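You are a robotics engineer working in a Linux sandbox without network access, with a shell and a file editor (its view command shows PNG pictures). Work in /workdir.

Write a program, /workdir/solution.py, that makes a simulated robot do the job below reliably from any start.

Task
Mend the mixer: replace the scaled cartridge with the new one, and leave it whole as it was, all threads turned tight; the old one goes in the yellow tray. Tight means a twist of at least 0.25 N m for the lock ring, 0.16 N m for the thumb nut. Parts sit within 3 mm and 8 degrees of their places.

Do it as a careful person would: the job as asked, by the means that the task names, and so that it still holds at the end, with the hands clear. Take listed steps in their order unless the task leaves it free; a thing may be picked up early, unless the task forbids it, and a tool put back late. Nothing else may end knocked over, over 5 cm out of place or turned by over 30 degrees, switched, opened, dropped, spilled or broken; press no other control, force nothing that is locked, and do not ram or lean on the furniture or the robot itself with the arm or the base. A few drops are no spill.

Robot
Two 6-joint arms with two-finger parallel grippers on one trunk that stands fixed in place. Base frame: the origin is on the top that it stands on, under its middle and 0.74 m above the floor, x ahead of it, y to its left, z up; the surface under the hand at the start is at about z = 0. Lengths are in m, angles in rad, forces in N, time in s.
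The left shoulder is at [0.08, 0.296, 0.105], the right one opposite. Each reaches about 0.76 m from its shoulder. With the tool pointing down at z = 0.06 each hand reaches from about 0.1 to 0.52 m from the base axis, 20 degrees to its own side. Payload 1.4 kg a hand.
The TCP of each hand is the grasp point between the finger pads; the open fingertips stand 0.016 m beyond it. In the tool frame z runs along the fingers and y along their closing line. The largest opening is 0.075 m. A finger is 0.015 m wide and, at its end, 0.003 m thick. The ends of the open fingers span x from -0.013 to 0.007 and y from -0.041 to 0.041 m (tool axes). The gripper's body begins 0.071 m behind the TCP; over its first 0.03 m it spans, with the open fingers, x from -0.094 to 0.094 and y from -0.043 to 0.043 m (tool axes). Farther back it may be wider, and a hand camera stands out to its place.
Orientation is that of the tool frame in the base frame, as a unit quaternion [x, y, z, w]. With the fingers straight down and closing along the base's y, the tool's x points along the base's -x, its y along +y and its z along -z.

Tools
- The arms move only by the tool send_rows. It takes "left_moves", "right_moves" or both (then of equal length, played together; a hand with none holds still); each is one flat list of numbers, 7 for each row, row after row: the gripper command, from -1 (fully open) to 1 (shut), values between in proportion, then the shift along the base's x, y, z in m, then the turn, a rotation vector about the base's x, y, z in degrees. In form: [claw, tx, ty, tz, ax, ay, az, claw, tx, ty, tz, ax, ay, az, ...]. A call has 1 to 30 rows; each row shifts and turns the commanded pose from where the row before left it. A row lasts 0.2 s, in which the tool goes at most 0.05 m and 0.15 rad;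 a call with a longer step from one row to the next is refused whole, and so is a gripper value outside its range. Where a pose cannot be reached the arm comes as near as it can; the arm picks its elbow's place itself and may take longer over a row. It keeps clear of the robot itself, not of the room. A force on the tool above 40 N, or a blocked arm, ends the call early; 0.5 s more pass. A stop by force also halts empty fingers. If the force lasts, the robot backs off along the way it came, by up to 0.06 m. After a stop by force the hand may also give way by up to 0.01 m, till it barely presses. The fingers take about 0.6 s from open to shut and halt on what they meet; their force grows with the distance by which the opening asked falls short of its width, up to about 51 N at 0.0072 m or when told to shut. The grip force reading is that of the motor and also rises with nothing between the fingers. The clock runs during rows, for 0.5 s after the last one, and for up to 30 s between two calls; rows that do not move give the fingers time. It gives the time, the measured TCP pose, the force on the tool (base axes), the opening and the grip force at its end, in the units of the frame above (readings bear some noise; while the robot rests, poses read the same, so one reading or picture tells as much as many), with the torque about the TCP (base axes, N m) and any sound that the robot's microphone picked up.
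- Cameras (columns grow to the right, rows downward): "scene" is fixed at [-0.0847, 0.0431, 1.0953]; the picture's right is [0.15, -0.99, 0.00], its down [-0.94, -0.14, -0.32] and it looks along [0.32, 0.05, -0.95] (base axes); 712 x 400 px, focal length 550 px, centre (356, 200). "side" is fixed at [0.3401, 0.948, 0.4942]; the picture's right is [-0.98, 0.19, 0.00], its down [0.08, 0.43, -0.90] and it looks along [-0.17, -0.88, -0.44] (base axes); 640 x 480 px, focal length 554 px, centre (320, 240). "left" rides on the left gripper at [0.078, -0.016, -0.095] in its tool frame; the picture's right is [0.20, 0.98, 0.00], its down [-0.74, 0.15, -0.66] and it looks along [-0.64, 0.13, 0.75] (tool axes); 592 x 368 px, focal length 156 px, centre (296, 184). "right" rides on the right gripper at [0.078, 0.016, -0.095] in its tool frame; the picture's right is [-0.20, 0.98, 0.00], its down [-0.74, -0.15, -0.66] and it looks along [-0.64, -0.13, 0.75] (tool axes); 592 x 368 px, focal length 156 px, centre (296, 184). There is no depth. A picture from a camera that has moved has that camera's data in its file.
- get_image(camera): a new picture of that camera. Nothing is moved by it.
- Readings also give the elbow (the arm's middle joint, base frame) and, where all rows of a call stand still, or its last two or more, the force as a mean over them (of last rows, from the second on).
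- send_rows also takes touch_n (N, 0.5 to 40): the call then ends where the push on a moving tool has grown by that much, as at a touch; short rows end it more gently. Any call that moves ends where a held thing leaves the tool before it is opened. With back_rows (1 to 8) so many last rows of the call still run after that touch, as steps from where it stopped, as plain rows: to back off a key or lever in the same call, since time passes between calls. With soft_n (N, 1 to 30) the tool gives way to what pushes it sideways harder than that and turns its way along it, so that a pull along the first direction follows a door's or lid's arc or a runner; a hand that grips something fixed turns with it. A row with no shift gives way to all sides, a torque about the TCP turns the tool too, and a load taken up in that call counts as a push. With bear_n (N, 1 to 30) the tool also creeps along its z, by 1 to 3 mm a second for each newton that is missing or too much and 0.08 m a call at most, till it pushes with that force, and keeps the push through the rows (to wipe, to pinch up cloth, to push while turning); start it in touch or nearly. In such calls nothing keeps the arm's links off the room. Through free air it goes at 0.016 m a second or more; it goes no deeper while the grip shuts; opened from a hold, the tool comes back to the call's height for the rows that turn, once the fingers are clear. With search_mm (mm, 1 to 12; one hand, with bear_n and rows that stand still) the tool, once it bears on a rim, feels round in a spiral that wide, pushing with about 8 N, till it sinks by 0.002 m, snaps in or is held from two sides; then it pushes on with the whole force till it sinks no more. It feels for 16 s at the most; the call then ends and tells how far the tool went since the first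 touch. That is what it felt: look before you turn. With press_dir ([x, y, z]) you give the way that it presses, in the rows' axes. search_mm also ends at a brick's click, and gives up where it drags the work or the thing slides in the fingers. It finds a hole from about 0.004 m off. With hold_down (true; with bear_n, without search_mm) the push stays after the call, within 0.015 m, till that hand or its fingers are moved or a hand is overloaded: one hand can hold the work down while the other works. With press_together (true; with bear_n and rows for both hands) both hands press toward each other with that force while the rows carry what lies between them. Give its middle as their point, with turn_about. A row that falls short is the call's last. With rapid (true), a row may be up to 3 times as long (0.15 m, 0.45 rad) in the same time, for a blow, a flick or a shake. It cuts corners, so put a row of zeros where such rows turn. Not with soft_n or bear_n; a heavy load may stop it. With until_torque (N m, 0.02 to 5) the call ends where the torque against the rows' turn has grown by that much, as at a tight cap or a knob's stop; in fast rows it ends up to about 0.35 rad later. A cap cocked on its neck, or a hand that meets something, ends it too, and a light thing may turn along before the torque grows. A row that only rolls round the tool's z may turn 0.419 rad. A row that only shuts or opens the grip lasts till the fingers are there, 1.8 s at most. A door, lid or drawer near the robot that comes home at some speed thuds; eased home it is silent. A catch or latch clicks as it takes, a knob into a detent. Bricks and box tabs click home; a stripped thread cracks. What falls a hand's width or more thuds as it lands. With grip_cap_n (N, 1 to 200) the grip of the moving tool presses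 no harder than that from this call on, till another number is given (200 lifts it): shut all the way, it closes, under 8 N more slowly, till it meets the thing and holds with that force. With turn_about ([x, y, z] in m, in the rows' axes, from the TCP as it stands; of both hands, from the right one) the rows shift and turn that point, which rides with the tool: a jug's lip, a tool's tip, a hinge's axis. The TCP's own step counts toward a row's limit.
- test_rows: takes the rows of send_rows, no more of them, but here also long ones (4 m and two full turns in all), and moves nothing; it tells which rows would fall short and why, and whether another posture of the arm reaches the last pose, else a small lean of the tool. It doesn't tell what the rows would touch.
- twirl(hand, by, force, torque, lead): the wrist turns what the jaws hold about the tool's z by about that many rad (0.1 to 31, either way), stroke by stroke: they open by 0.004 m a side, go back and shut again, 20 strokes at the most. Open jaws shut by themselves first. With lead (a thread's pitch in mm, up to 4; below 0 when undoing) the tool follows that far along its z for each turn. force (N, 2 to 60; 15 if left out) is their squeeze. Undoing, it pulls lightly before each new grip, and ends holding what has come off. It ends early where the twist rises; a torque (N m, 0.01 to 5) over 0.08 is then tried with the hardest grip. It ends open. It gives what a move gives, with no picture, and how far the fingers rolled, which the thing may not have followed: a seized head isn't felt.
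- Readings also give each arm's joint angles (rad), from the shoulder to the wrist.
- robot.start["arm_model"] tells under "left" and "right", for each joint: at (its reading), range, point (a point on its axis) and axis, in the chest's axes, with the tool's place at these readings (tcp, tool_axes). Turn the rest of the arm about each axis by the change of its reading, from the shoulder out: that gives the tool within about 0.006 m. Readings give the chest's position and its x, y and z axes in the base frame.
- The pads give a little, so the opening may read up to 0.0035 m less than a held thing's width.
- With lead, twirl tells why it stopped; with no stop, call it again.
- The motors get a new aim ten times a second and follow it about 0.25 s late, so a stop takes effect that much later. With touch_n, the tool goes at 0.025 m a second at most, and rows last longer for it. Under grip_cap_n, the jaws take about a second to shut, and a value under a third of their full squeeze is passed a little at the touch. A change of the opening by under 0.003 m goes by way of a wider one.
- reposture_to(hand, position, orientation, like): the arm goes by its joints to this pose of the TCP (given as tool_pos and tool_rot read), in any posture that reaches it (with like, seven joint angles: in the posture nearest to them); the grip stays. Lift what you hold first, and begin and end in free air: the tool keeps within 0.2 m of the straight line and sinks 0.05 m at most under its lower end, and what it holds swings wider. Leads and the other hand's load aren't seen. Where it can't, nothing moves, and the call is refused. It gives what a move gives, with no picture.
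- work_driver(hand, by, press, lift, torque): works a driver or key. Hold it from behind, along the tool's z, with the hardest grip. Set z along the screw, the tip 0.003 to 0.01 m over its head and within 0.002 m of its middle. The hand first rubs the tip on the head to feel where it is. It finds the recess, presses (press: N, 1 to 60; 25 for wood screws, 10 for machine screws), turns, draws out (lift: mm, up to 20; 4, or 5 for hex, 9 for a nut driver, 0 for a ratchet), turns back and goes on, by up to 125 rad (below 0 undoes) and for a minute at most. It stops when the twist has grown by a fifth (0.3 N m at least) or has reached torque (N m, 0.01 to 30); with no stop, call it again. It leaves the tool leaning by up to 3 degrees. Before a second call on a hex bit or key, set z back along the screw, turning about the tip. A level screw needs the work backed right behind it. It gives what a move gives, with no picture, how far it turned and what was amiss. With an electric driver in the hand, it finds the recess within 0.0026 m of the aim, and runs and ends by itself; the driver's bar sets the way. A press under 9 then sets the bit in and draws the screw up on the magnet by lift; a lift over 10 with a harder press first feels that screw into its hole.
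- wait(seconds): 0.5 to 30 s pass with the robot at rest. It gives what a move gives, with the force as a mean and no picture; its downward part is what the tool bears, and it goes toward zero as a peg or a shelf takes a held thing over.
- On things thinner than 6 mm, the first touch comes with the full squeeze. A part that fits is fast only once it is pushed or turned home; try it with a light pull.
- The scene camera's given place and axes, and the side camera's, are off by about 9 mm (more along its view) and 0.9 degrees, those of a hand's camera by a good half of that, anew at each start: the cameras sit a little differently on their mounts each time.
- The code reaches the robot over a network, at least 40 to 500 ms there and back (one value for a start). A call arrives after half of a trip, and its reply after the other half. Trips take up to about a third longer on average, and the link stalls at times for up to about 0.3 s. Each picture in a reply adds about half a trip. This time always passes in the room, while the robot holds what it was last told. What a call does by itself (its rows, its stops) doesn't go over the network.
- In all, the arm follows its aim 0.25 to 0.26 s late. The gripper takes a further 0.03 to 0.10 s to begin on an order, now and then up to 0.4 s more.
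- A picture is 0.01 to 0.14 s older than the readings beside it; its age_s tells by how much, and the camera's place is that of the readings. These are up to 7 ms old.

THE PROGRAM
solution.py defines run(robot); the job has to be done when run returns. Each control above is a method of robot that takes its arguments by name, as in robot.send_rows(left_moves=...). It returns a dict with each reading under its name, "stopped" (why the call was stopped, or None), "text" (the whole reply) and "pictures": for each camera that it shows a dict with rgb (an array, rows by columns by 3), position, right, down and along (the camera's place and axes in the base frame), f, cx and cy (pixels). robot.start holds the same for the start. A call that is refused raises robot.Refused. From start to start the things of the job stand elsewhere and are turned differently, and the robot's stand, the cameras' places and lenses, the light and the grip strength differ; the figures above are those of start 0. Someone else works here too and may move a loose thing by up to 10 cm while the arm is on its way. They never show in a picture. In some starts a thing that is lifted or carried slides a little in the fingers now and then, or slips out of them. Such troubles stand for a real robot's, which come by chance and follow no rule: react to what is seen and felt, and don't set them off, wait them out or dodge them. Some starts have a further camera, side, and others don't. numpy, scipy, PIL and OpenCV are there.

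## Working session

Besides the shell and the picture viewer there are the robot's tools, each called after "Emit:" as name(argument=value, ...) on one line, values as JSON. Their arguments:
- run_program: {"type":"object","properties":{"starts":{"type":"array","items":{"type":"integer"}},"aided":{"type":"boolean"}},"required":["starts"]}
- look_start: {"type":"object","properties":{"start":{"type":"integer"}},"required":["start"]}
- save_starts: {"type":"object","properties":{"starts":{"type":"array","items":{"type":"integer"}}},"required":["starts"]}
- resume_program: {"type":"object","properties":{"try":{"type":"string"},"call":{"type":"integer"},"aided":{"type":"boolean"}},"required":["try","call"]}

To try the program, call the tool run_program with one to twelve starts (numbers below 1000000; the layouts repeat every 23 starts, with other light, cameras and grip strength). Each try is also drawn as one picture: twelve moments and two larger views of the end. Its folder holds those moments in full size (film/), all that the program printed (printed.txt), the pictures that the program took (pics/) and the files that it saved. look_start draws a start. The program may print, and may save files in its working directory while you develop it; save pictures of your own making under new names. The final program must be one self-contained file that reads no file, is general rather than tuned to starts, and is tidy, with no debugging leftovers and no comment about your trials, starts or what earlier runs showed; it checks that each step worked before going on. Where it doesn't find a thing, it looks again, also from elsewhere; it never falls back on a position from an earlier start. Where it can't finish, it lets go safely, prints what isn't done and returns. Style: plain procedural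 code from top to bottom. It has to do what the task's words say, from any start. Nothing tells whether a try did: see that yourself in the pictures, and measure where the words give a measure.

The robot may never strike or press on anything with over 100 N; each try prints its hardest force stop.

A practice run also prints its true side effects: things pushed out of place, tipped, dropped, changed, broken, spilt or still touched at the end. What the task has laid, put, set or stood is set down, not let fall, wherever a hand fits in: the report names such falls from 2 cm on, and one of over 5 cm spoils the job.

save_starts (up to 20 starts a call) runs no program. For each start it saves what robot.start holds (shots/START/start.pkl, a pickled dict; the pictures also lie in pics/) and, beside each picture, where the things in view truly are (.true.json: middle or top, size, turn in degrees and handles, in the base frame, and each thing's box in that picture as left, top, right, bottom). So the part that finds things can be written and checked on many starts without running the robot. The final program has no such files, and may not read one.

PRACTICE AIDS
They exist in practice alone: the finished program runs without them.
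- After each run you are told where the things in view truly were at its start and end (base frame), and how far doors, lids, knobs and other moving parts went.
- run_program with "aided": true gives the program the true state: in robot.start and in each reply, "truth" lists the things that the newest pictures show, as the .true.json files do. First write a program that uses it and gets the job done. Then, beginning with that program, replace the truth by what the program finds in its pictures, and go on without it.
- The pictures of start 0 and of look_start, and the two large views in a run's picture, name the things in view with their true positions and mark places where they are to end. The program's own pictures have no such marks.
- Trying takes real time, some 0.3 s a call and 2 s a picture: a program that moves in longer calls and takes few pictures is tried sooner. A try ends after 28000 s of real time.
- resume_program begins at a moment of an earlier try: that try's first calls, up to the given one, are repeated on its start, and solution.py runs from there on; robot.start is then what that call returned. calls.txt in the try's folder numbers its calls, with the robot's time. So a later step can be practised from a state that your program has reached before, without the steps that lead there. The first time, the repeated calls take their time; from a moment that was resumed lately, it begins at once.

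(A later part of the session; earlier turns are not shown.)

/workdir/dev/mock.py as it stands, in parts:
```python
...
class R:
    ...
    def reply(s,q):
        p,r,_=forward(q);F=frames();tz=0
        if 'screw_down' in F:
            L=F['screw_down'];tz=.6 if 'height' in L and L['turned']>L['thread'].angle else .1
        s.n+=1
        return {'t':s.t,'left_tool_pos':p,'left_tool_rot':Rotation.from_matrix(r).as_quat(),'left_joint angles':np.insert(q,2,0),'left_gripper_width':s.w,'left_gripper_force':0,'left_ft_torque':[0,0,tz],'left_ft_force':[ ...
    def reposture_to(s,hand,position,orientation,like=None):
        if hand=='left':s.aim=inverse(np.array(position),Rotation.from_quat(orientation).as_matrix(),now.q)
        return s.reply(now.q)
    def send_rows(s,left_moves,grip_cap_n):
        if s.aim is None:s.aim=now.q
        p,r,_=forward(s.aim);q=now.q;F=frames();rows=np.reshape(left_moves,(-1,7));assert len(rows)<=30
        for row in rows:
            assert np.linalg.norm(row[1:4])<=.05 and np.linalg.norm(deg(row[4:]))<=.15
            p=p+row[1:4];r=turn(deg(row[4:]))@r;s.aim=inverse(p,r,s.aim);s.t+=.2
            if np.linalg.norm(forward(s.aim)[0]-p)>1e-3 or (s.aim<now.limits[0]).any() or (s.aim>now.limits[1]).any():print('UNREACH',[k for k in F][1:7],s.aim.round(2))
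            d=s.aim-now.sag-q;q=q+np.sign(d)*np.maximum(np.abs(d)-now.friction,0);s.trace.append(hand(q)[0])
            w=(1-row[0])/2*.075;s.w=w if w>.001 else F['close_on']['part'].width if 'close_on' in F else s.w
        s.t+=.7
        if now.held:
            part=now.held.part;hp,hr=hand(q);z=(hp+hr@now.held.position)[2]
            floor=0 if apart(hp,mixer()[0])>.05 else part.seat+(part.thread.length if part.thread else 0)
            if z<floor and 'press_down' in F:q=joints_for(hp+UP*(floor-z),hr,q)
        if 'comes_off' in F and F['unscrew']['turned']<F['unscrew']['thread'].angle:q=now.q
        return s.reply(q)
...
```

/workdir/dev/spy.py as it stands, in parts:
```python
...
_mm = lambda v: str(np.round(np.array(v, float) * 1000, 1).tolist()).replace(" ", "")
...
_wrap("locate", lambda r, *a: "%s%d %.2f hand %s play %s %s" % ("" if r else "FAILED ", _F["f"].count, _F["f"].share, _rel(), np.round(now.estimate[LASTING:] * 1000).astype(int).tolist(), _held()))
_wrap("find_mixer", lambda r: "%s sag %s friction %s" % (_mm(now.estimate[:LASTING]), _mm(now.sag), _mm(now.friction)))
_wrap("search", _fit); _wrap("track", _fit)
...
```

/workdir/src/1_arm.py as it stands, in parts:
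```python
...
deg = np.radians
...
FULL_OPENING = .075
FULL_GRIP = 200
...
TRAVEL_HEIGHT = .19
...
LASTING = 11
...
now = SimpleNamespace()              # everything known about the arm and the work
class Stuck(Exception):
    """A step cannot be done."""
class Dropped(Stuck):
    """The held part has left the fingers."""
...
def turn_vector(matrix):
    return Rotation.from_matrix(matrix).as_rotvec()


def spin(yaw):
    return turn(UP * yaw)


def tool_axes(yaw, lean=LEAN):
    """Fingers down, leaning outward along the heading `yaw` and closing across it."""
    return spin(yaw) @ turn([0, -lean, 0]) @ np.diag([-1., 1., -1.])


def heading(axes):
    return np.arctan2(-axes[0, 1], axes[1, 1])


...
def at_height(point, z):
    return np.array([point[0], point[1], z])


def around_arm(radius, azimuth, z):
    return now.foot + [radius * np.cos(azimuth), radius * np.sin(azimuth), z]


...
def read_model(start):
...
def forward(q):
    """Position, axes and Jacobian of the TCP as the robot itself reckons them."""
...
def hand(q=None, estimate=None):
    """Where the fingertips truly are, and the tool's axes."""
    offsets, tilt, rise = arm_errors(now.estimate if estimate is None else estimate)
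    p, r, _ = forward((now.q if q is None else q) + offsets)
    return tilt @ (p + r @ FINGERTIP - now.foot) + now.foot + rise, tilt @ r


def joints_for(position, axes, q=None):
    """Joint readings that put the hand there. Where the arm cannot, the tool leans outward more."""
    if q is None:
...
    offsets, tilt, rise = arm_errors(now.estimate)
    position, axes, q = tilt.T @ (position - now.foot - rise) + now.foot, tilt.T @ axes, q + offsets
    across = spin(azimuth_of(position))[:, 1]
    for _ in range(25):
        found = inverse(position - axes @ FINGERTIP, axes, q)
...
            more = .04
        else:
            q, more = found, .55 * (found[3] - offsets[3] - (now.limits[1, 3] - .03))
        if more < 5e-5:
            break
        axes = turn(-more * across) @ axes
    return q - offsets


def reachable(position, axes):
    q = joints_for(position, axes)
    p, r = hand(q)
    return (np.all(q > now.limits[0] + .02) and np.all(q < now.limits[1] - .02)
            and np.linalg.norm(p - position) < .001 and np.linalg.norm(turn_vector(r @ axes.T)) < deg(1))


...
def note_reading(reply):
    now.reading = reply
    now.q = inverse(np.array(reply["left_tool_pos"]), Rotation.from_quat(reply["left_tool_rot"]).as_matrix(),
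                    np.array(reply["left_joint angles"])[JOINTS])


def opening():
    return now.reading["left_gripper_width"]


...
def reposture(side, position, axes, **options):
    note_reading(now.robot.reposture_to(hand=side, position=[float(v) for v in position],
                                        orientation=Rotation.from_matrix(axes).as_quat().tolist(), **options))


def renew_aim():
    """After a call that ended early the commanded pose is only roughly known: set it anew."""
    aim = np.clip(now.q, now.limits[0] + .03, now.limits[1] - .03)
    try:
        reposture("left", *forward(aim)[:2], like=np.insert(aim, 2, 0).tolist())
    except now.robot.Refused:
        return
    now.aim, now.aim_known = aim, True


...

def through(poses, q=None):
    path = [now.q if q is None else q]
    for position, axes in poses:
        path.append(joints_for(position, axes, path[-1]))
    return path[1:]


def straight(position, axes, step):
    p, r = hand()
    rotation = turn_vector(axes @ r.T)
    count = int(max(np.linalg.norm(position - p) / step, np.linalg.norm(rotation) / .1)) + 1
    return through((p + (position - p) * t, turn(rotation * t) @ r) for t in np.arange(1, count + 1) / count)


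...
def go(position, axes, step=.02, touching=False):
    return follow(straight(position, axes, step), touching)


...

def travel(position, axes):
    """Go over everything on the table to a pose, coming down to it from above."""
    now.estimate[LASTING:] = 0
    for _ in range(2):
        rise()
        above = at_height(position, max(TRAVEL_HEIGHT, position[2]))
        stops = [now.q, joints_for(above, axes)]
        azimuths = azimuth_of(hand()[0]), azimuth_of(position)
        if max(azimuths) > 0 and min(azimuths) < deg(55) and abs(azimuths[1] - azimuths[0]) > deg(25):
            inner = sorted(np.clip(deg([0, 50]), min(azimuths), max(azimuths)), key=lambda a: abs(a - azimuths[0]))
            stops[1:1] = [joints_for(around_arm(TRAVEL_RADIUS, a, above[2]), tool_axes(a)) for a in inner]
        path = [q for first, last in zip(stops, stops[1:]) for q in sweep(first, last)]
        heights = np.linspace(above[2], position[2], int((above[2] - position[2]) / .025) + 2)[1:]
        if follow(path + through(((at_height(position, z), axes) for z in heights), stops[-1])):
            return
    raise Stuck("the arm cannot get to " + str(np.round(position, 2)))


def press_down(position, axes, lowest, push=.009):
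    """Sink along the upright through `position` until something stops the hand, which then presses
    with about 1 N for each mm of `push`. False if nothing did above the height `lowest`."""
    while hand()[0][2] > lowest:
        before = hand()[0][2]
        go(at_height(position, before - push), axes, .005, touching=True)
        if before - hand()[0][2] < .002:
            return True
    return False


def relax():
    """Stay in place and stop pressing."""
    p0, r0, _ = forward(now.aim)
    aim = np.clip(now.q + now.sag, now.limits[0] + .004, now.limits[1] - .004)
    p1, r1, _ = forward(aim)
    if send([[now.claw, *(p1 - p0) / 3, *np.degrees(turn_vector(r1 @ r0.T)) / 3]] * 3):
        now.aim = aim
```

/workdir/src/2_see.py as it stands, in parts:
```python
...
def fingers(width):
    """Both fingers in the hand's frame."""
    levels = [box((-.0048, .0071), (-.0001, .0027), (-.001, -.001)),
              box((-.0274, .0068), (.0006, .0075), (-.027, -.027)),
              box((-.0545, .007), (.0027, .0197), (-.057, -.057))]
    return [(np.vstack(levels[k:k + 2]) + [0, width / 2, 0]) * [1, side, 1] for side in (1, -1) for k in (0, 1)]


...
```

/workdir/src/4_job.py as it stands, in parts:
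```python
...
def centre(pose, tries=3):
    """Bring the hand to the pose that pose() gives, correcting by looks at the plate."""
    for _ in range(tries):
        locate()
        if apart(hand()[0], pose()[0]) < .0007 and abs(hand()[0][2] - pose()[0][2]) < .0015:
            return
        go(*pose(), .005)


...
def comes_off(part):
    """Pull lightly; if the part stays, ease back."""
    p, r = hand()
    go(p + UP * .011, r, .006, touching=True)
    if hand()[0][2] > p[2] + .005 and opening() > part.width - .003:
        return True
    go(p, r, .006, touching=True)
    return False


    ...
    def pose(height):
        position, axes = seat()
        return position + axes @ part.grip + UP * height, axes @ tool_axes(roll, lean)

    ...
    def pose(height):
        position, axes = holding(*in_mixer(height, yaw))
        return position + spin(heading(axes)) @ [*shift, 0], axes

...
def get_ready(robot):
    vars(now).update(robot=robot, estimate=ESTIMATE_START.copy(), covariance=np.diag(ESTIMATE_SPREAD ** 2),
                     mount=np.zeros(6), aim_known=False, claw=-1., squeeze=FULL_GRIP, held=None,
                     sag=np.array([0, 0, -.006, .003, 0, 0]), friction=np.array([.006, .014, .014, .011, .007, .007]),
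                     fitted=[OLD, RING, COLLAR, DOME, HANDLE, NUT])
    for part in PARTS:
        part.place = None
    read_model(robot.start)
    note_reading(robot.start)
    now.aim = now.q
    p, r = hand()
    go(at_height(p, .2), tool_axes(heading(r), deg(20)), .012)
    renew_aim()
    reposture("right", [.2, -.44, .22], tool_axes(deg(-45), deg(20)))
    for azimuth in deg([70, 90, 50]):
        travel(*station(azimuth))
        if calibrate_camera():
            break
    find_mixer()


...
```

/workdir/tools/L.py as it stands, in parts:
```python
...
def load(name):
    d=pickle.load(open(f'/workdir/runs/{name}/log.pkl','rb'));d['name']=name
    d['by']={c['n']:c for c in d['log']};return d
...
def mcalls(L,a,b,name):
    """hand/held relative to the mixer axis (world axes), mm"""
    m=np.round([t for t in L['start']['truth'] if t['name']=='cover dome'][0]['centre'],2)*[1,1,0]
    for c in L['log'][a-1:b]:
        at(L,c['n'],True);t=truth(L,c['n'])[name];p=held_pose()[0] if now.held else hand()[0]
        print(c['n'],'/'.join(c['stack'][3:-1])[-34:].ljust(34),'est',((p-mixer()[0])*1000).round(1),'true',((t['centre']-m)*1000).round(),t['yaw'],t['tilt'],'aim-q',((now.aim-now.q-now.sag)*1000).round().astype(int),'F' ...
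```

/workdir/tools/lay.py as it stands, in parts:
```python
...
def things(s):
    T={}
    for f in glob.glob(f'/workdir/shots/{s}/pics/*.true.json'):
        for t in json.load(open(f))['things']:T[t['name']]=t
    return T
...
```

```bash
cd /workdir && cat > /tmp/a.py <<'E'
exec(open('/workdir/tools/L.py').read())
F=np.array([9,12,14,14,12,11])*1e-3
for s in (10,7):
  L=load('025_start%d'%s);read_model(L['start']);print(s)
  for c in L['log']:
    if 'left_tool_pos' not in c:continue
    n=c['n'];b=c['before'][0];a=(L['by'][n+1]['before'] if n+1 in L['by'] else L['end'])[0]
    dq=a['q']-b['q'];e=a['aim']-a['q']
    if c['call']=='reposture_to':print(n,'repo');continue
    if c['stack'][-3:-1]==['go','follow'] and c['stack'][-4]=='rise' and dq[2]<-.1 and not c['stopped']:
        print(n,'/'.join(c['stack'][2:-4])[-30:].ljust(30),(e*1000).round().astype(int),'cart',((forward(a['aim'])[0]-forward(a['q'])[0])*1000).round(1),'rot',(turn_vector(forward(a['aim'])[1]@forward(a['q'])[1].T)*1000).round())
E
python3 /tmp/a.py | cut -c1-220
```

```text
10
2 repo
3 repo
116 mend/park/set_down/let_go      [11  8  2  0  8  8] cart [ 2.4 -0.9 -2.6] rot [-4. 10. -2.]
128 mend/take_off                  [  5   9 -14   0  13  -2] cart [ 3.2 -0.5  1.9] rot [  9. -10.  -4.]
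139 mend/park/set_down/let_go      [ 6 -3  3  5  9  5] cart [ 1.  -1.6 -0.3] rot [-5.  5.  2.]
150 mend/take_off                  [ 0 13 -9 -1  8 -7] cart [ 3.4  0.2 -0.6] rot [ 9. -1. -5.]
161 mend/park/set_down/let_go      [13  5 -2  4  6 11] cart [ 3.1 -0.8 -0.9] rot [-6.  5. -1.]
172 mend/take_off                  [  1  13 -16  10   5  -8] cart [1.7 0.3 0.8] rot [ 9.  5. -8.]
184 mend/park/set_down/let_go      [12 10 -2  7  6 13] cart [ 2.3 -3.1 -2.8] rot [-7. 13.  2.]
230 mend/take_off                  [  2 -11 -10  -3  -2  -5] cart [ 0.6 -1.3  5.2] rot [-10. -20.  -7.]
238 mend/park/set_down/let_go      [  9   4  14 -10   2  10] cart [ 3.1 -0.5 -4.5] rot [-7.  3.  2.]
251 mend/discard/take_off          [ -1  10 -11   0  -3  -9] cart [ 2.6 -1.2  0.8] rot [-1. -1. -9.]
260 rd/lay_in_tray/set_down/let_go [  1 -51  71 -36  -4  -9] cart [-3.   3.2  5.3] rot [-14.  -9. -11.]
273 mend/put_on/pick_up            [ -5  11  -6   1 -11 -15] cart [ 0.8 -1.7 -1.5] rot [  3.   9. -12.]
348 mend/put_on/let_go             [ 1  7  1 -3 -1 -9] cart [ 1.2 -0.7 -1.6] rot [  2.   3. -11.]
359 end/put_on/pick_up/find/travel [  2 -27  17 -14   1  12] cart [-0.  -1.7  4.3] rot [ 24. -11.  10.]
375 mend/recover                   [  3  23 -51  42   8   9] cart [ 0.3 -0.   4.9] rot [-10.  10.   8.]
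376 repo
393 mend/put_on/pick_up            [  2  13 -21  15   9  13] cart [0.3 1.  0.7] rot [-3.  8. 12.]
477 mend/put_on/let_go             [  0   8 -13  12  -2   3] cart [-0.1 -0.6  1.2] rot [-0.  7.  2.]
492 mend/put_on/pick_up            [ 2 14 -7  5  5 -1] cart [ 0.9  0.8 -3. ] rot [-4. 12. -2.]
514 mend/put_on/let_go             [ -2   6 -11  12  -1   1] cart [-0.4  0.3  1.4] rot [1. 6. 2.]
529 mend/put_on/pick_up            [  4  16 -21  15   5   3] cart [0.7 1.2 1. ] rot [-9.  6. -0.]
551 mend/put_on/let_go             [  0   7 -13  13  -2  -3] cart [-0.3 -0.2  1.5] rot [ 1.  7. -4.]
568 mend/recover                   [  3  32 -58  52   4   6] cart [0.4 0.5 5.2] rot [-25.  -4.   5.]
569 repo
586 mend/put_on/pick_up            [  6   7 -28  13   5  10] cart [0.2 1.8 5.7] rot [5. 3. 5.]
7
2 repo
3 repo
131 mend/park/set_down/let_go      [ 5  8 -3  3  7 11] cart [ 1.   0.1 -1.5] rot [-4.  8.  7.]
144 mend/take_off                  [ -4   1  -7  -2   8 -12] cart [2.5 1.7 1.7] rot [  6. -11.  -5.]
155 mend/park/set_down/let_go      [ 5  8 -7  7  9 12] cart [ 0.5  0.4 -0.7] rot [-8.  1. 10.]
163 mend/take_off                  [  0   8 -10   5   7  -7] cart [1.7 0.9 0.8] rot [ 9. -2. -6.]
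174 mend/park/set_down/let_go      [  1  18 -23  15   6   5] cart [-0.2  1.9  1.4] rot [-9.  7.  5.]
182 mend/take_off                  [  0   7 -10   8   8  -8] cart [1.  1.3 0.7] rot [11.  1. -6.]
194 mend/park/set_down/let_go      [  2  18 -19  13   3   2] cart [ 1.3  0.6 -1.8] rot [-7. 11.  1.]
239 mend/take_off                  [ -4 -23  -8   6  -3 -12] cart [-2.6  1.8  7.1] rot [ -9. -21.  -7.]
250 mend/park/set_down/let_go      [ 2 10  4 -5  3  4] cart [ 1.   1.5 -4.1] rot [-7.  6.  3.]
263 mend/discard/take_off          [ -5  -4   1  -2   5 -15] cart [1.  2.4 0.5] rot [ 5. -8. -8.]
272 rd/lay_in_tray/set_down/let_go [ -4 -65  62 -31  -9 -10] cart [-1.4  6.3 12. ] rot [-33.  -7.  -9.]
287 mend/put_on/pick_up            [  2  -7   4  -2 -12  -9] cart [-1.8 -0.9  0.4] rot [-11.   3. -13.]
311 mend/put_on/let_go             [-2  0  6 -2 -4 -8] cart [-0.3  0.4 -1.5] rot [ 0.  4. -7.]
318 end/put_on/pick_up/find/travel [  0 -31  18 -11  -1  -1] cart [-1.3 -3.2  5.2] rot [ 21. -11.  -2.]
334 mend/recover                   [  4  -3 -34  31   8  11] cart [-0.4 -3.4  9. ] rot [7. 1. 8.]
335 repo
352 mend/put_on/pick_up            [  4 -17   0 -11   8   3] cart [0.7 0.8 6.8] rot [28. -5.  2.]
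436 mend/put_on/let_go             [  3  16 -13  12   2  -3] cart [ 0.6 -0.5 -0.6] rot [ 8. 13. -5.]
451 mend/put_on/pick_up            [10 12 -7 16 10 12] cart [ 0.4 -3.  -2.7] rot [-9. 21.  4.]
469 mend/put_on/let_go             [ 3 14 -8  6  3 -4] cart [ 1.1 -0.6 -1.3] rot [ 8.  9. -6.]
484 mend/put_on/pick_up            [  5  10 -12  12   7   6] cart [ 0.3 -0.1  0.4] rot [-9.  8.  2.]
507 mend/put_on/let_go             [  0  14 -10  11   4  -4] cart [ 0.5  0.6 -0.9] rot [11. 12. -3.]
522 mend/put_on/pick_up            [  0  15 -28  15   1   4] cart [-0.6  2.3  3.1] rot [-2. -1.  4.]
545 mend/put_on/let_go             [ -5  19 -17  16  -1  -6] cart [1.2 0.8 0.5] rot [ 8. 16. -1.]
560 mend/put_on/pick_up            [  2  11 -10  12   7   8] cart [-0.4  0.  -0.5] rot [-7. 12.  8.]
```

```bash
cd /workdir
python3 - <<'E'
def sub(f,a,b,n=1):
    s=open(f).read();assert a in s,(f,a);open(f,'w').write(s.replace(a,b) if n==0 else s.replace(a,b,n))
F='/workdir/src/1_arm.py'
s=open(F).read()
a=s.index('def renew_aim');b=s.index('def through(')
s=s[:a]+'''def check_hold():
    if now.held and opening() < now.held.width - .004:
        part, now.held = now.held.part, None
        part.place = at_height(hand()[0], 0), spin(heading(hand()[1]))
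        raise Dropped(f"the {part.name} slipped out of the fingers")


def send(rows, **options):
    """Play rows. True if all of them were played."""
    for first in range(0, len(rows), 30):
        note_reading(now.robot.send_rows(left_moves=np.ravel(rows[first:first + 30]).tolist(),
                                         grip_cap_n=now.squeeze, **options))
        now.heard += now.reading["text"]
        if now.reading["stopped"] or "out of reach" in now.reading["text"]:
            now.aim = now.q
            return False
    return True


def leading(goal, start, lead):
    """A joint stops short of its aim by its friction, so the aim has to lead it by that much."""
    return np.where(np.abs(goal - start) > 7e-4, np.sign(goal - start) * now.friction, lead)


def within_limits(q, margin=.006):
    return np.clip(q, now.limits[0] + margin, now.limits[1] - margin)


def settle(q):
    """Go to joint readings close by. This sets the aim absolutely, whereas rows only shift it."""
    before = now.q
    lead = leading(q, before, np.clip(now.aim - before, -.7 * now.friction, .7 * now.friction))
    aim = within_limits(q + lead, .03)
    try:
        reposture("left", *forward(aim)[:2], like=np.insert(aim, 2, 0).tolist())
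    except now.robot.Refused:
        return follow([q])
    now.aim = now.q if now.reading["stopped"] else aim
    short = np.clip((aim - now.q) * np.sign(lead) - now.friction, -.005, .005)
    now.friction += .1 * short * ((now.q - before) * np.sign(lead) > .003)
    check_hold()
    return not now.reading["stopped"]


def follow(path):
    """Go through joint readings; a plain number in the path is an opening for the fingers."""
    rows, aim, at = [], now.aim, now.q
    lead = aim - at
    for item in path:
        if np.isscalar(item):
            rows += [[now.claw] + [0] * 6] * bool(rows)
            now.claw = float(np.clip(1 - 2 * item / FULL_OPENING, -1, 1))
            rows.append([now.claw] + [0] * 6)
            continue
        lead, at = leading(item, at, lead), np.where(np.abs(item - at) > 7e-4, item, at)
        goal = within_limits(at + lead)
        (p0, r0, _), (p1, r1, _) = forward(aim), forward(goal)
        shift, rotation = p1 - p0, turn_vector(r1 @ r0.T)
        count = int(max(np.linalg.norm(shift) / .049, np.linalg.norm(rotation) / .149)) + 1
        rows += [[now.claw, *shift / count, *np.degrees(rotation) / count]] * count
        aim = goal
    now.aim = aim
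    done = send(rows + [[now.claw] + [0] * 6])
    check_hold()
    return done


'''+s[b:]
a=s.index('def go(');b=s.index('def travel(')
s=s[:a]+'''def go(position, axes, step=.02):
    return follow(straight(position, axes, step))


def nudge(position, axes):
    return settle(joints_for(position, axes, now.q))


def grip(width, squeeze=FULL_GRIP):
    now.squeeze = squeeze
    follow([width])


def rise(height=TRAVEL_HEIGHT):
    p, r = hand()
    if p[2] < height - .01 and not go(at_height(p, height), r, .012):
        raise Stuck("the hand is caught")


'''+s[b:]
s=s.replace('''        if follow(path + through(((at_height(position, z), axes) for z in heights), stops[-1])):
            return
''','''        if follow(path + through(((at_height(position, z), axes) for z in heights), stops[-1])):
            return nudge(position, axes)
        relax()
''')
s=s.replace(", .005, touching=True)",", .005)")
a=s.index('def relax(')
s=s[:a]+'''def relax():
    """Stay in place and stop pressing."""
    now.aim = now.q
    settle(now.q)
'''
s=s.replace("(now.limits[1, 3] - .03))","(now.limits[1, 3] - .05))")
open(F,'w').write(s)
F='/workdir/src/4_job.py'
s=open(F).read()
s=s.replace(", touching=True)",")").replace("        go(*pose(), .005)\n","        nudge(*pose())\n")
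s=s.replace('''aim_known=False, claw=-1., squeeze=FULL_GRIP, held=None,
                     sag=np.array([0, 0, -.006, .003, 0, 0]), friction=np.array([.006, .014, .014, .011, .007, .007]),''','''claw=-1., squeeze=FULL_GRIP, held=None, heard="",
                     friction=np.array([.008, .012, .015, .014, .009, .01]),''').replace("    renew_aim()\n","    relax()\n")
open(F,'w').write(s)
s=open('/workdir/dev/spy.py').read()
s=s.replace('"%s sag %s friction %s" % (_mm(now.estimate[:LASTING]), _mm(now.sag), _mm(now.friction))','"%s friction %s" % (_mm(now.estimate[:LASTING]), _mm(now.friction))').replace(" sag %s friction"," friction").replace("_mm(now.sag), ","")
open('/workdir/dev/spy.py','w').write(s)
s=open('/workdir/tools/L.py').read().replace("now.aim-now.q-now.sag","now.aim-now.q");open('/workdir/tools/L.py','w').write(s)
s=open('/workdir/dev/mock.py').read().replace("s.aim-now.sag-q","s.aim-q").replace("        return s.reply(now.q)\n","        d=s.aim-now.q if hand=='left' else 0\n        return s.reply(now.q+np.sign(d)*np.maximum(np.abs(d)-now.friction,0))\n").replace("left_moves,grip_cap_n)","left_moves,grip_cap_n,**k)");open('/workdir/dev/mock.py','w').write(s)
E
cat > /tmp/a.py <<'E'
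exec(open('/workdir/tools/L.py').read())
L=load('026_start0');at(L,30)
for z in (.008,.025):
  for r in (.2,.25,.3,.35,.4,.45):
    o=[]
    for roll in (0,45,90,-45,-90):
        ok=[l for l in range(-60,61,4) if reachable(around_arm(r,deg(70),z),tool_axes(deg(70+roll),deg(l)))]
        o.append((roll,min(ok),max(ok)) if ok else None)
    print(z,r,o)
E
python3 /tmp/a.py; python3 dev/mock.py 21 | sed 's/  down [^;]*;//g' | tail -4
```

```text
0.008 0.2 [(0, -40, 52), (45, -52, 60), (90, -60, 40), (-45, -48, 60), (-90, -60, 36)]
0.008 0.25 [(0, -32, 56), (45, -40, 60), (90, -60, 44), (-45, -40, 60), (-90, -60, 40)]
0.008 0.3 [(0, -24, 60), (45, -32, 60), (90, -60, 48), (-45, -32, 60), (-90, -60, 44)]
0.008 0.35 [(0, -16, 60), (45, -24, 60), (90, -60, 52), (-45, -24, 60), (-90, -60, 48)]
0.008 0.4 [(0, -8, 60), (45, -16, 60), (90, -60, 56), (-45, -16, 60), (-90, -56, 48)]
0.008 0.45 [(0, 0, 60), (45, -4, 60), (90, -48, 48), (-45, -4, 60), (-90, -44, 52)]
0.025 0.2 [(0, -36, 56), (45, -48, 60), (90, -60, 40), (-45, -44, 60), (-90, -60, 36)]
0.025 0.25 [(0, -28, 60), (45, -36, 60), (90, -60, 44), (-45, -36, 60), (-90, -60, 40)]
0.025 0.3 [(0, -20, 60), (45, -28, 60), (90, -60, 48), (-45, -28, 60), (-90, -60, 44)]
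0.025 0.35 [(0, -16, 60), (45, -20, 60), (90, -60, 52), (-45, -20, 60), (-90, -60, 48)]
0.025 0.4 [(0, -8, 60), (45, -12, 60), (90, -56, 52), (-45, -12, 60), (-90, -56, 48)]
0.025 0.45 [(0, 0, 60), (45, 0, 60), (90, -44, 44), (-45, 0, 60), (-90, -44, 48)]
 grip [-60.  13.]; grip [-90.  13.];The mixer is mended.
21 calls 491 pics 124 t 1007
```

```bash
cd /workdir && wc -l src/*.py && cat mk.sh
```

```text
  335 src/1_arm.py
  316 src/2_see.py
  233 src/3_find.py
  370 src/4_job.py
 1254 total
#!/bin/bash
cd /workdir
if [ "$1" = final ]; then cat src/*.py > solution.py; else cat src/*.py dev/spy.py $2 > solution.py; fi
python3 -c "import ast;ast.parse(open('solution.py').read())" && wc -l solution.py
python3 -m pyflakes solution.py 2>/dev/null
```

```bash
cd /workdir && cat src/1_arm.py
```

```text
"""Replace the cartridge of a mixer tap, using the left arm and its camera.

The arm is soft and its readings are off, so its errors are estimated from the outline of the
mixer's base plate, its friction is learnt as it moves, and every contact is made by pressing
gently until the hand stops sinking. Lengths are in m, angles in rad.
"""
from types import SimpleNamespace

import cv2
import numpy as np
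from scipy.ndimage import gaussian_filter1d
from scipy.optimize import least_squares
from scipy.spatial.transform import Rotation

deg = np.radians
UP = np.array([0., 0., 1.])
JOINTS = [0, 1, 3, 4, 5, 6]          # the entries of a joint reading that are real joints
FINGERTIP = np.array([0., 0., .014])  # from the TCP; "the hand" always means this point
FULL_OPENING = .075
FULL_GRIP = 200
LEAN = deg(13)                       # the wrist reaches above the mixer only with the tool leaning
STRAIGHTEST = .55                    # the elbow's reading at the longest reach that is used
TRAVEL_HEIGHT = .19
TRAVEL_RADIUS = .26

# What is estimated: offsets of joints 2 to 6, tilt of the arm's foot (2), its height, the mixer's
# x, y and turn, and the play of each joint at the moment of the newest picture.
LASTING = 11
ESTIMATE_START = np.r_[.008, .008, -.04, 0, 0, 0, -.022, -.002, np.zeros(9)]
ESTIMATE_SPREAD = np.r_[.012, .012, .03, .02, .06, .008, .01, .004, .015, .015, .1,
                        .003, .001, .001, .002, .002, .002]

now = SimpleNamespace()              # everything known about the arm and the work


class Stuck(Exception):
    """A step cannot be done."""


class Dropped(Stuck):
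    """The held part has left the fingers."""


# ---------------------------------------------------------------- geometry

def turn(vector):
    return Rotation.from_rotvec(vector).as_matrix()


def turn_vector(matrix):
    return Rotation.from_matrix(matrix).as_rotvec()


def spin(yaw):
    return turn(UP * yaw)


def tool_axes(yaw, lean=LEAN):
    """Fingers down, leaning outward along the heading `yaw` and closing across it."""
    return spin(yaw) @ turn([0, -lean, 0]) @ np.diag([-1., 1., -1.])


def heading(axes):
    return np.arctan2(-axes[0, 1], axes[1, 1])


def wrap(angle):
    return (angle + np.pi) % (2 * np.pi) - np.pi


def at_height(point, z):
    return np.array([point[0], point[1], z])


def around_arm(radius, azimuth, z):
    return now.foot + [radius * np.cos(azimuth), radius * np.sin(azimuth), z]


def azimuth_of(point):
    return np.arctan2(point[1] - now.foot[1], point[0] - now.foot[0])


def apart(a, b):
    return np.hypot(a[0] - b[0], a[1] - b[1])


def nearest_rotation(matrix):
    u, _, vt = np.linalg.svd(np.array(matrix, float))
    return u @ vt


# ---------------------------------------------------------------- kinematics

def read_model(start):
    model, chest = start["arm_model"]["left"], np.array(start["chest position"])
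    axes = np.array(model["axis"])[JOINTS]
    now.joint_axes = axes / np.linalg.norm(axes, axis=1, keepdims=True)
    now.joint_points = np.array(model["point"])[JOINTS] + chest
    now.home = np.array(model["at"])[JOINTS]
    now.home_pose = np.array(model["tcp"]) + chest, nearest_rotation(model["tool_axes"]).T
    now.limits = np.array(model["range"])[JOINTS].T
    now.foot = at_height(now.joint_points[0], 0)


def forward(q):
    """Position, axes and Jacobian of the TCP as the robot itself reckons them."""
    rotation, shift, axes, points = np.eye(3), np.zeros(3), [], []
    for axis, point, step in zip(now.joint_axes, now.joint_points,
                                 turn(now.joint_axes * (q - now.home)[:, None])):
        axes.append(rotation @ axis)
        points.append(rotation @ point + shift)
        rotation = rotation @ step
        shift = points[-1] - rotation @ point
    tcp = rotation @ now.home_pose[0] + shift
    jacobian = np.hstack([np.cross(axes, tcp - np.array(points)), axes]).T
    return tcp, rotation @ now.home_pose[1], jacobian


def inverse(position, axes, q):
    q = np.array(q, float)
    for _ in range(60):
        p, r, jacobian = forward(q)
        error = np.r_[position - p, turn_vector(axes @ r.T)]
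        if np.abs(error).max() < 1e-6:
            break
        step = np.linalg.solve(jacobian.T @ jacobian + 1e-6 * np.eye(6), jacobian.T @ error)
        q += step * min(1, .4 / np.abs(step).max())
    q[5] = wrap(q[5])
    return q


def arm_errors(estimate):
    return np.r_[0, estimate[:5]] + estimate[LASTING:], turn([estimate[5], estimate[6], 0]), UP * estimate[7]


def hand(q=None, estimate=None):
    """Where the fingertips truly are, and the tool's axes."""
    offsets, tilt, rise = arm_errors(now.estimate if estimate is None else estimate)
    p, r, _ = forward((now.q if q is None else q) + offsets)
    return tilt @ (p + r @ FINGERTIP - now.foot) + now.foot + rise, tilt @ r


def joints_for(position, axes, q=None):
    """Joint readings that put the hand there. Where the arm cannot, the tool leans outward more."""
    if q is None:
        q = now.home + np.r_[azimuth_of(now.home_pose[0]) - azimuth_of(position), np.zeros(5)]
    offsets, tilt, rise = arm_errors(now.estimate)
    position, axes, q = tilt.T @ (position - now.foot - rise) + now.foot, tilt.T @ axes, q + offsets
    across = spin(azimuth_of(position))[:, 1]
    for _ in range(25):
        found = inverse(position - axes @ FINGERTIP, axes, q)
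        if found[2] < STRAIGHTEST or np.linalg.norm(forward(found)[0] + axes @ FINGERTIP - position) > 1e-4:
            more = .04
        else:
            q, more = found, .55 * (found[3] - offsets[3] - (now.limits[1, 3] - .05))
        if more < 5e-5:
            break
        axes = turn(-more * across) @ axes
    return q - offsets


def reachable(position, axes):
    q = joints_for(position, axes)
    p, r = hand(q)
    return (np.all(q > now.limits[0] + .02) and np.all(q < now.limits[1] - .02)
            and np.linalg.norm(p - position) < .001 and np.linalg.norm(turn_vector(r @ axes.T)) < deg(1))


# ---------------------------------------------------------------- motion

def note_reading(reply):
    now.reading = reply
    now.q = inverse(np.array(reply["left_tool_pos"]), Rotation.from_quat(reply["left_tool_rot"]).as_matrix(),
                    np.array(reply["left_joint angles"])[JOINTS])


def opening():
    return now.reading["left_gripper_width"]


def twist():
    return now.reading["left_ft_torque"][2]


def reposture(side, position, axes, **options):
    note_reading(now.robot.reposture_to(hand=side, position=[float(v) for v in position],
                                        orientation=Rotation.from_matrix(axes).as_quat().tolist(), **options))


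def check_hold():
    if now.held and opening() < now.held.width - .004:
        part, now.held = now.held.part, None
        part.place = at_height(hand()[0], 0), spin(heading(hand()[1]))
        raise Dropped(f"the {part.name} slipped out of the fingers")


def send(rows, **options):
    """Play rows. True if all of them were played."""
    for first in range(0, len(rows), 30):
        note_reading(now.robot.send_rows(left_moves=np.ravel(rows[first:first + 30]).tolist(),
                                         grip_cap_n=now.squeeze, **options))
        now.heard += now.reading["text"]
        if now.reading["stopped"] or "out of reach" in now.reading["text"]:
            now.aim = now.q
            return False
    return True


def leading(goal, start, lead):
    """A joint stops short of its aim by its friction, so the aim has to lead it by that much."""
    return np.where(np.abs(goal - start) > 7e-4, np.sign(goal - start) * now.friction, lead)


def within_limits(q, margin=.006):
    return np.clip(q, now.limits[0] + margin, now.limits[1] - margin)


def settle(q):
    """Go to joint readings close by. This sets the aim absolutely, whereas rows only shift it."""
    before = now.q
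    lead = leading(q, before, np.clip(now.aim - before, -.7 * now.friction, .7 * now.friction))
    aim = within_limits(q + lead, .03)
    try:
        reposture("left", *forward(aim)[:2], like=np.insert(aim, 2, 0).tolist())
    except now.robot.Refused:
        return follow([q])
    now.aim = now.q if now.reading["stopped"] else aim
    short = np.clip((aim - now.q) * np.sign(lead) - now.friction, -.005, .005)
    now.friction += .1 * short * ((now.q - before) * np.sign(lead) > .003)
    check_hold()
    return not now.reading["stopped"]


def follow(path):
    """Go through joint readings; a plain number in the path is an opening for the fingers."""
    rows, aim, at = [], now.aim, now.q
    lead = aim - at
    for item in path:
        if np.isscalar(item):
            rows += [[now.claw] + [0] * 6] * bool(rows)
            now.claw = float(np.clip(1 - 2 * item / FULL_OPENING, -1, 1))
            rows.append([now.claw] + [0] * 6)
            continue
        lead, at = leading(item, at, lead), np.where(np.abs(item - at) > 7e-4, item, at)
        goal = within_limits(at + lead)
        (p0, r0, _), (p1, r1, _) = forward(aim), forward(goal)
        shift, rotation = p1 - p0, turn_vector(r1 @ r0.T)
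        count = int(max(np.linalg.norm(shift) / .049, np.linalg.norm(rotation) / .149)) + 1
        rows += [[now.claw, *shift / count, *np.degrees(rotation) / count]] * count
        aim = goal
    now.aim = aim
    done = send(rows + [[now.claw] + [0] * 6])
    check_hold()
    return done


def through(poses, q=None):
    path = [now.q if q is None else q]
    for position, axes in poses:
        path.append(joints_for(position, axes, path[-1]))
    return path[1:]


def straight(position, axes, step):
    p, r = hand()
    rotation = turn_vector(axes @ r.T)
    count = int(max(np.linalg.norm(position - p) / step, np.linalg.norm(rotation) / .1)) + 1
    return through((p + (position - p) * t, turn(rotation * t) @ r) for t in np.arange(1, count + 1) / count)


def arc(position, first, last):
    """The hand's path for turning about the upright through `position` between two headings."""
    count = int(abs(last - first) / .125) + 1
    return through((position, tool_axes(yaw)) for yaw in np.linspace(first, last, count + 1)[1:])


def sweep(first, last):
    """An even path between two joint readings."""
    count = int(np.linalg.norm(last - first) / .125) + 1
    return list(np.linspace(first, last, count + 1)[1:])


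def go(position, axes, step=.02):
    return follow(straight(position, axes, step))


def nudge(position, axes):
    return settle(joints_for(position, axes, now.q))


def grip(width, squeeze=FULL_GRIP):
    now.squeeze = squeeze
    follow([width])


def rise(height=TRAVEL_HEIGHT):
    p, r = hand()
    if p[2] < height - .01 and not go(at_height(p, height), r, .012):
        raise Stuck("the hand is caught")


def travel(position, axes):
    """Go over everything on the table to a pose, coming down to it from above."""
    now.estimate[LASTING:] = 0
    for _ in range(2):
        rise()
        above = at_height(position, max(TRAVEL_HEIGHT, position[2]))
        stops = [now.q, joints_for(above, axes)]
        azimuths = azimuth_of(hand()[0]), azimuth_of(position)
        if max(azimuths) > 0 and min(azimuths) < deg(55) and abs(azimuths[1] - azimuths[0]) > deg(25):
            inner = sorted(np.clip(deg([0, 50]), min(azimuths), max(azimuths)), key=lambda a: abs(a - azimuths[0]))
            stops[1:1] = [joints_for(around_arm(TRAVEL_RADIUS, a, above[2]), tool_axes(a)) for a in inner]
        path = [q for first, last in zip(stops, stops[1:]) for q in sweep(first, last)]
        heights = np.linspace(above[2], position[2], int((above[2] - position[2]) / .025) + 2)[1:]
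        if follow(path + through(((at_height(position, z), axes) for z in heights), stops[-1])):
            return nudge(position, axes)
        relax()
    raise Stuck("the arm cannot get to " + str(np.round(position, 2)))


def press_down(position, axes, lowest, push=.009):
    """Sink along the upright through `position` until something stops the hand, which then presses
    with about 1 N for each mm of `push`. False if nothing did above the height `lowest`."""
    while hand()[0][2] > lowest:
        before = hand()[0][2]
        go(at_height(position, before - push), axes, .005)
        if before - hand()[0][2] < .002:
            return True
    return False


def relax():
    """Stay in place and stop pressing."""
    now.aim = now.q
    settle(now.q)
```

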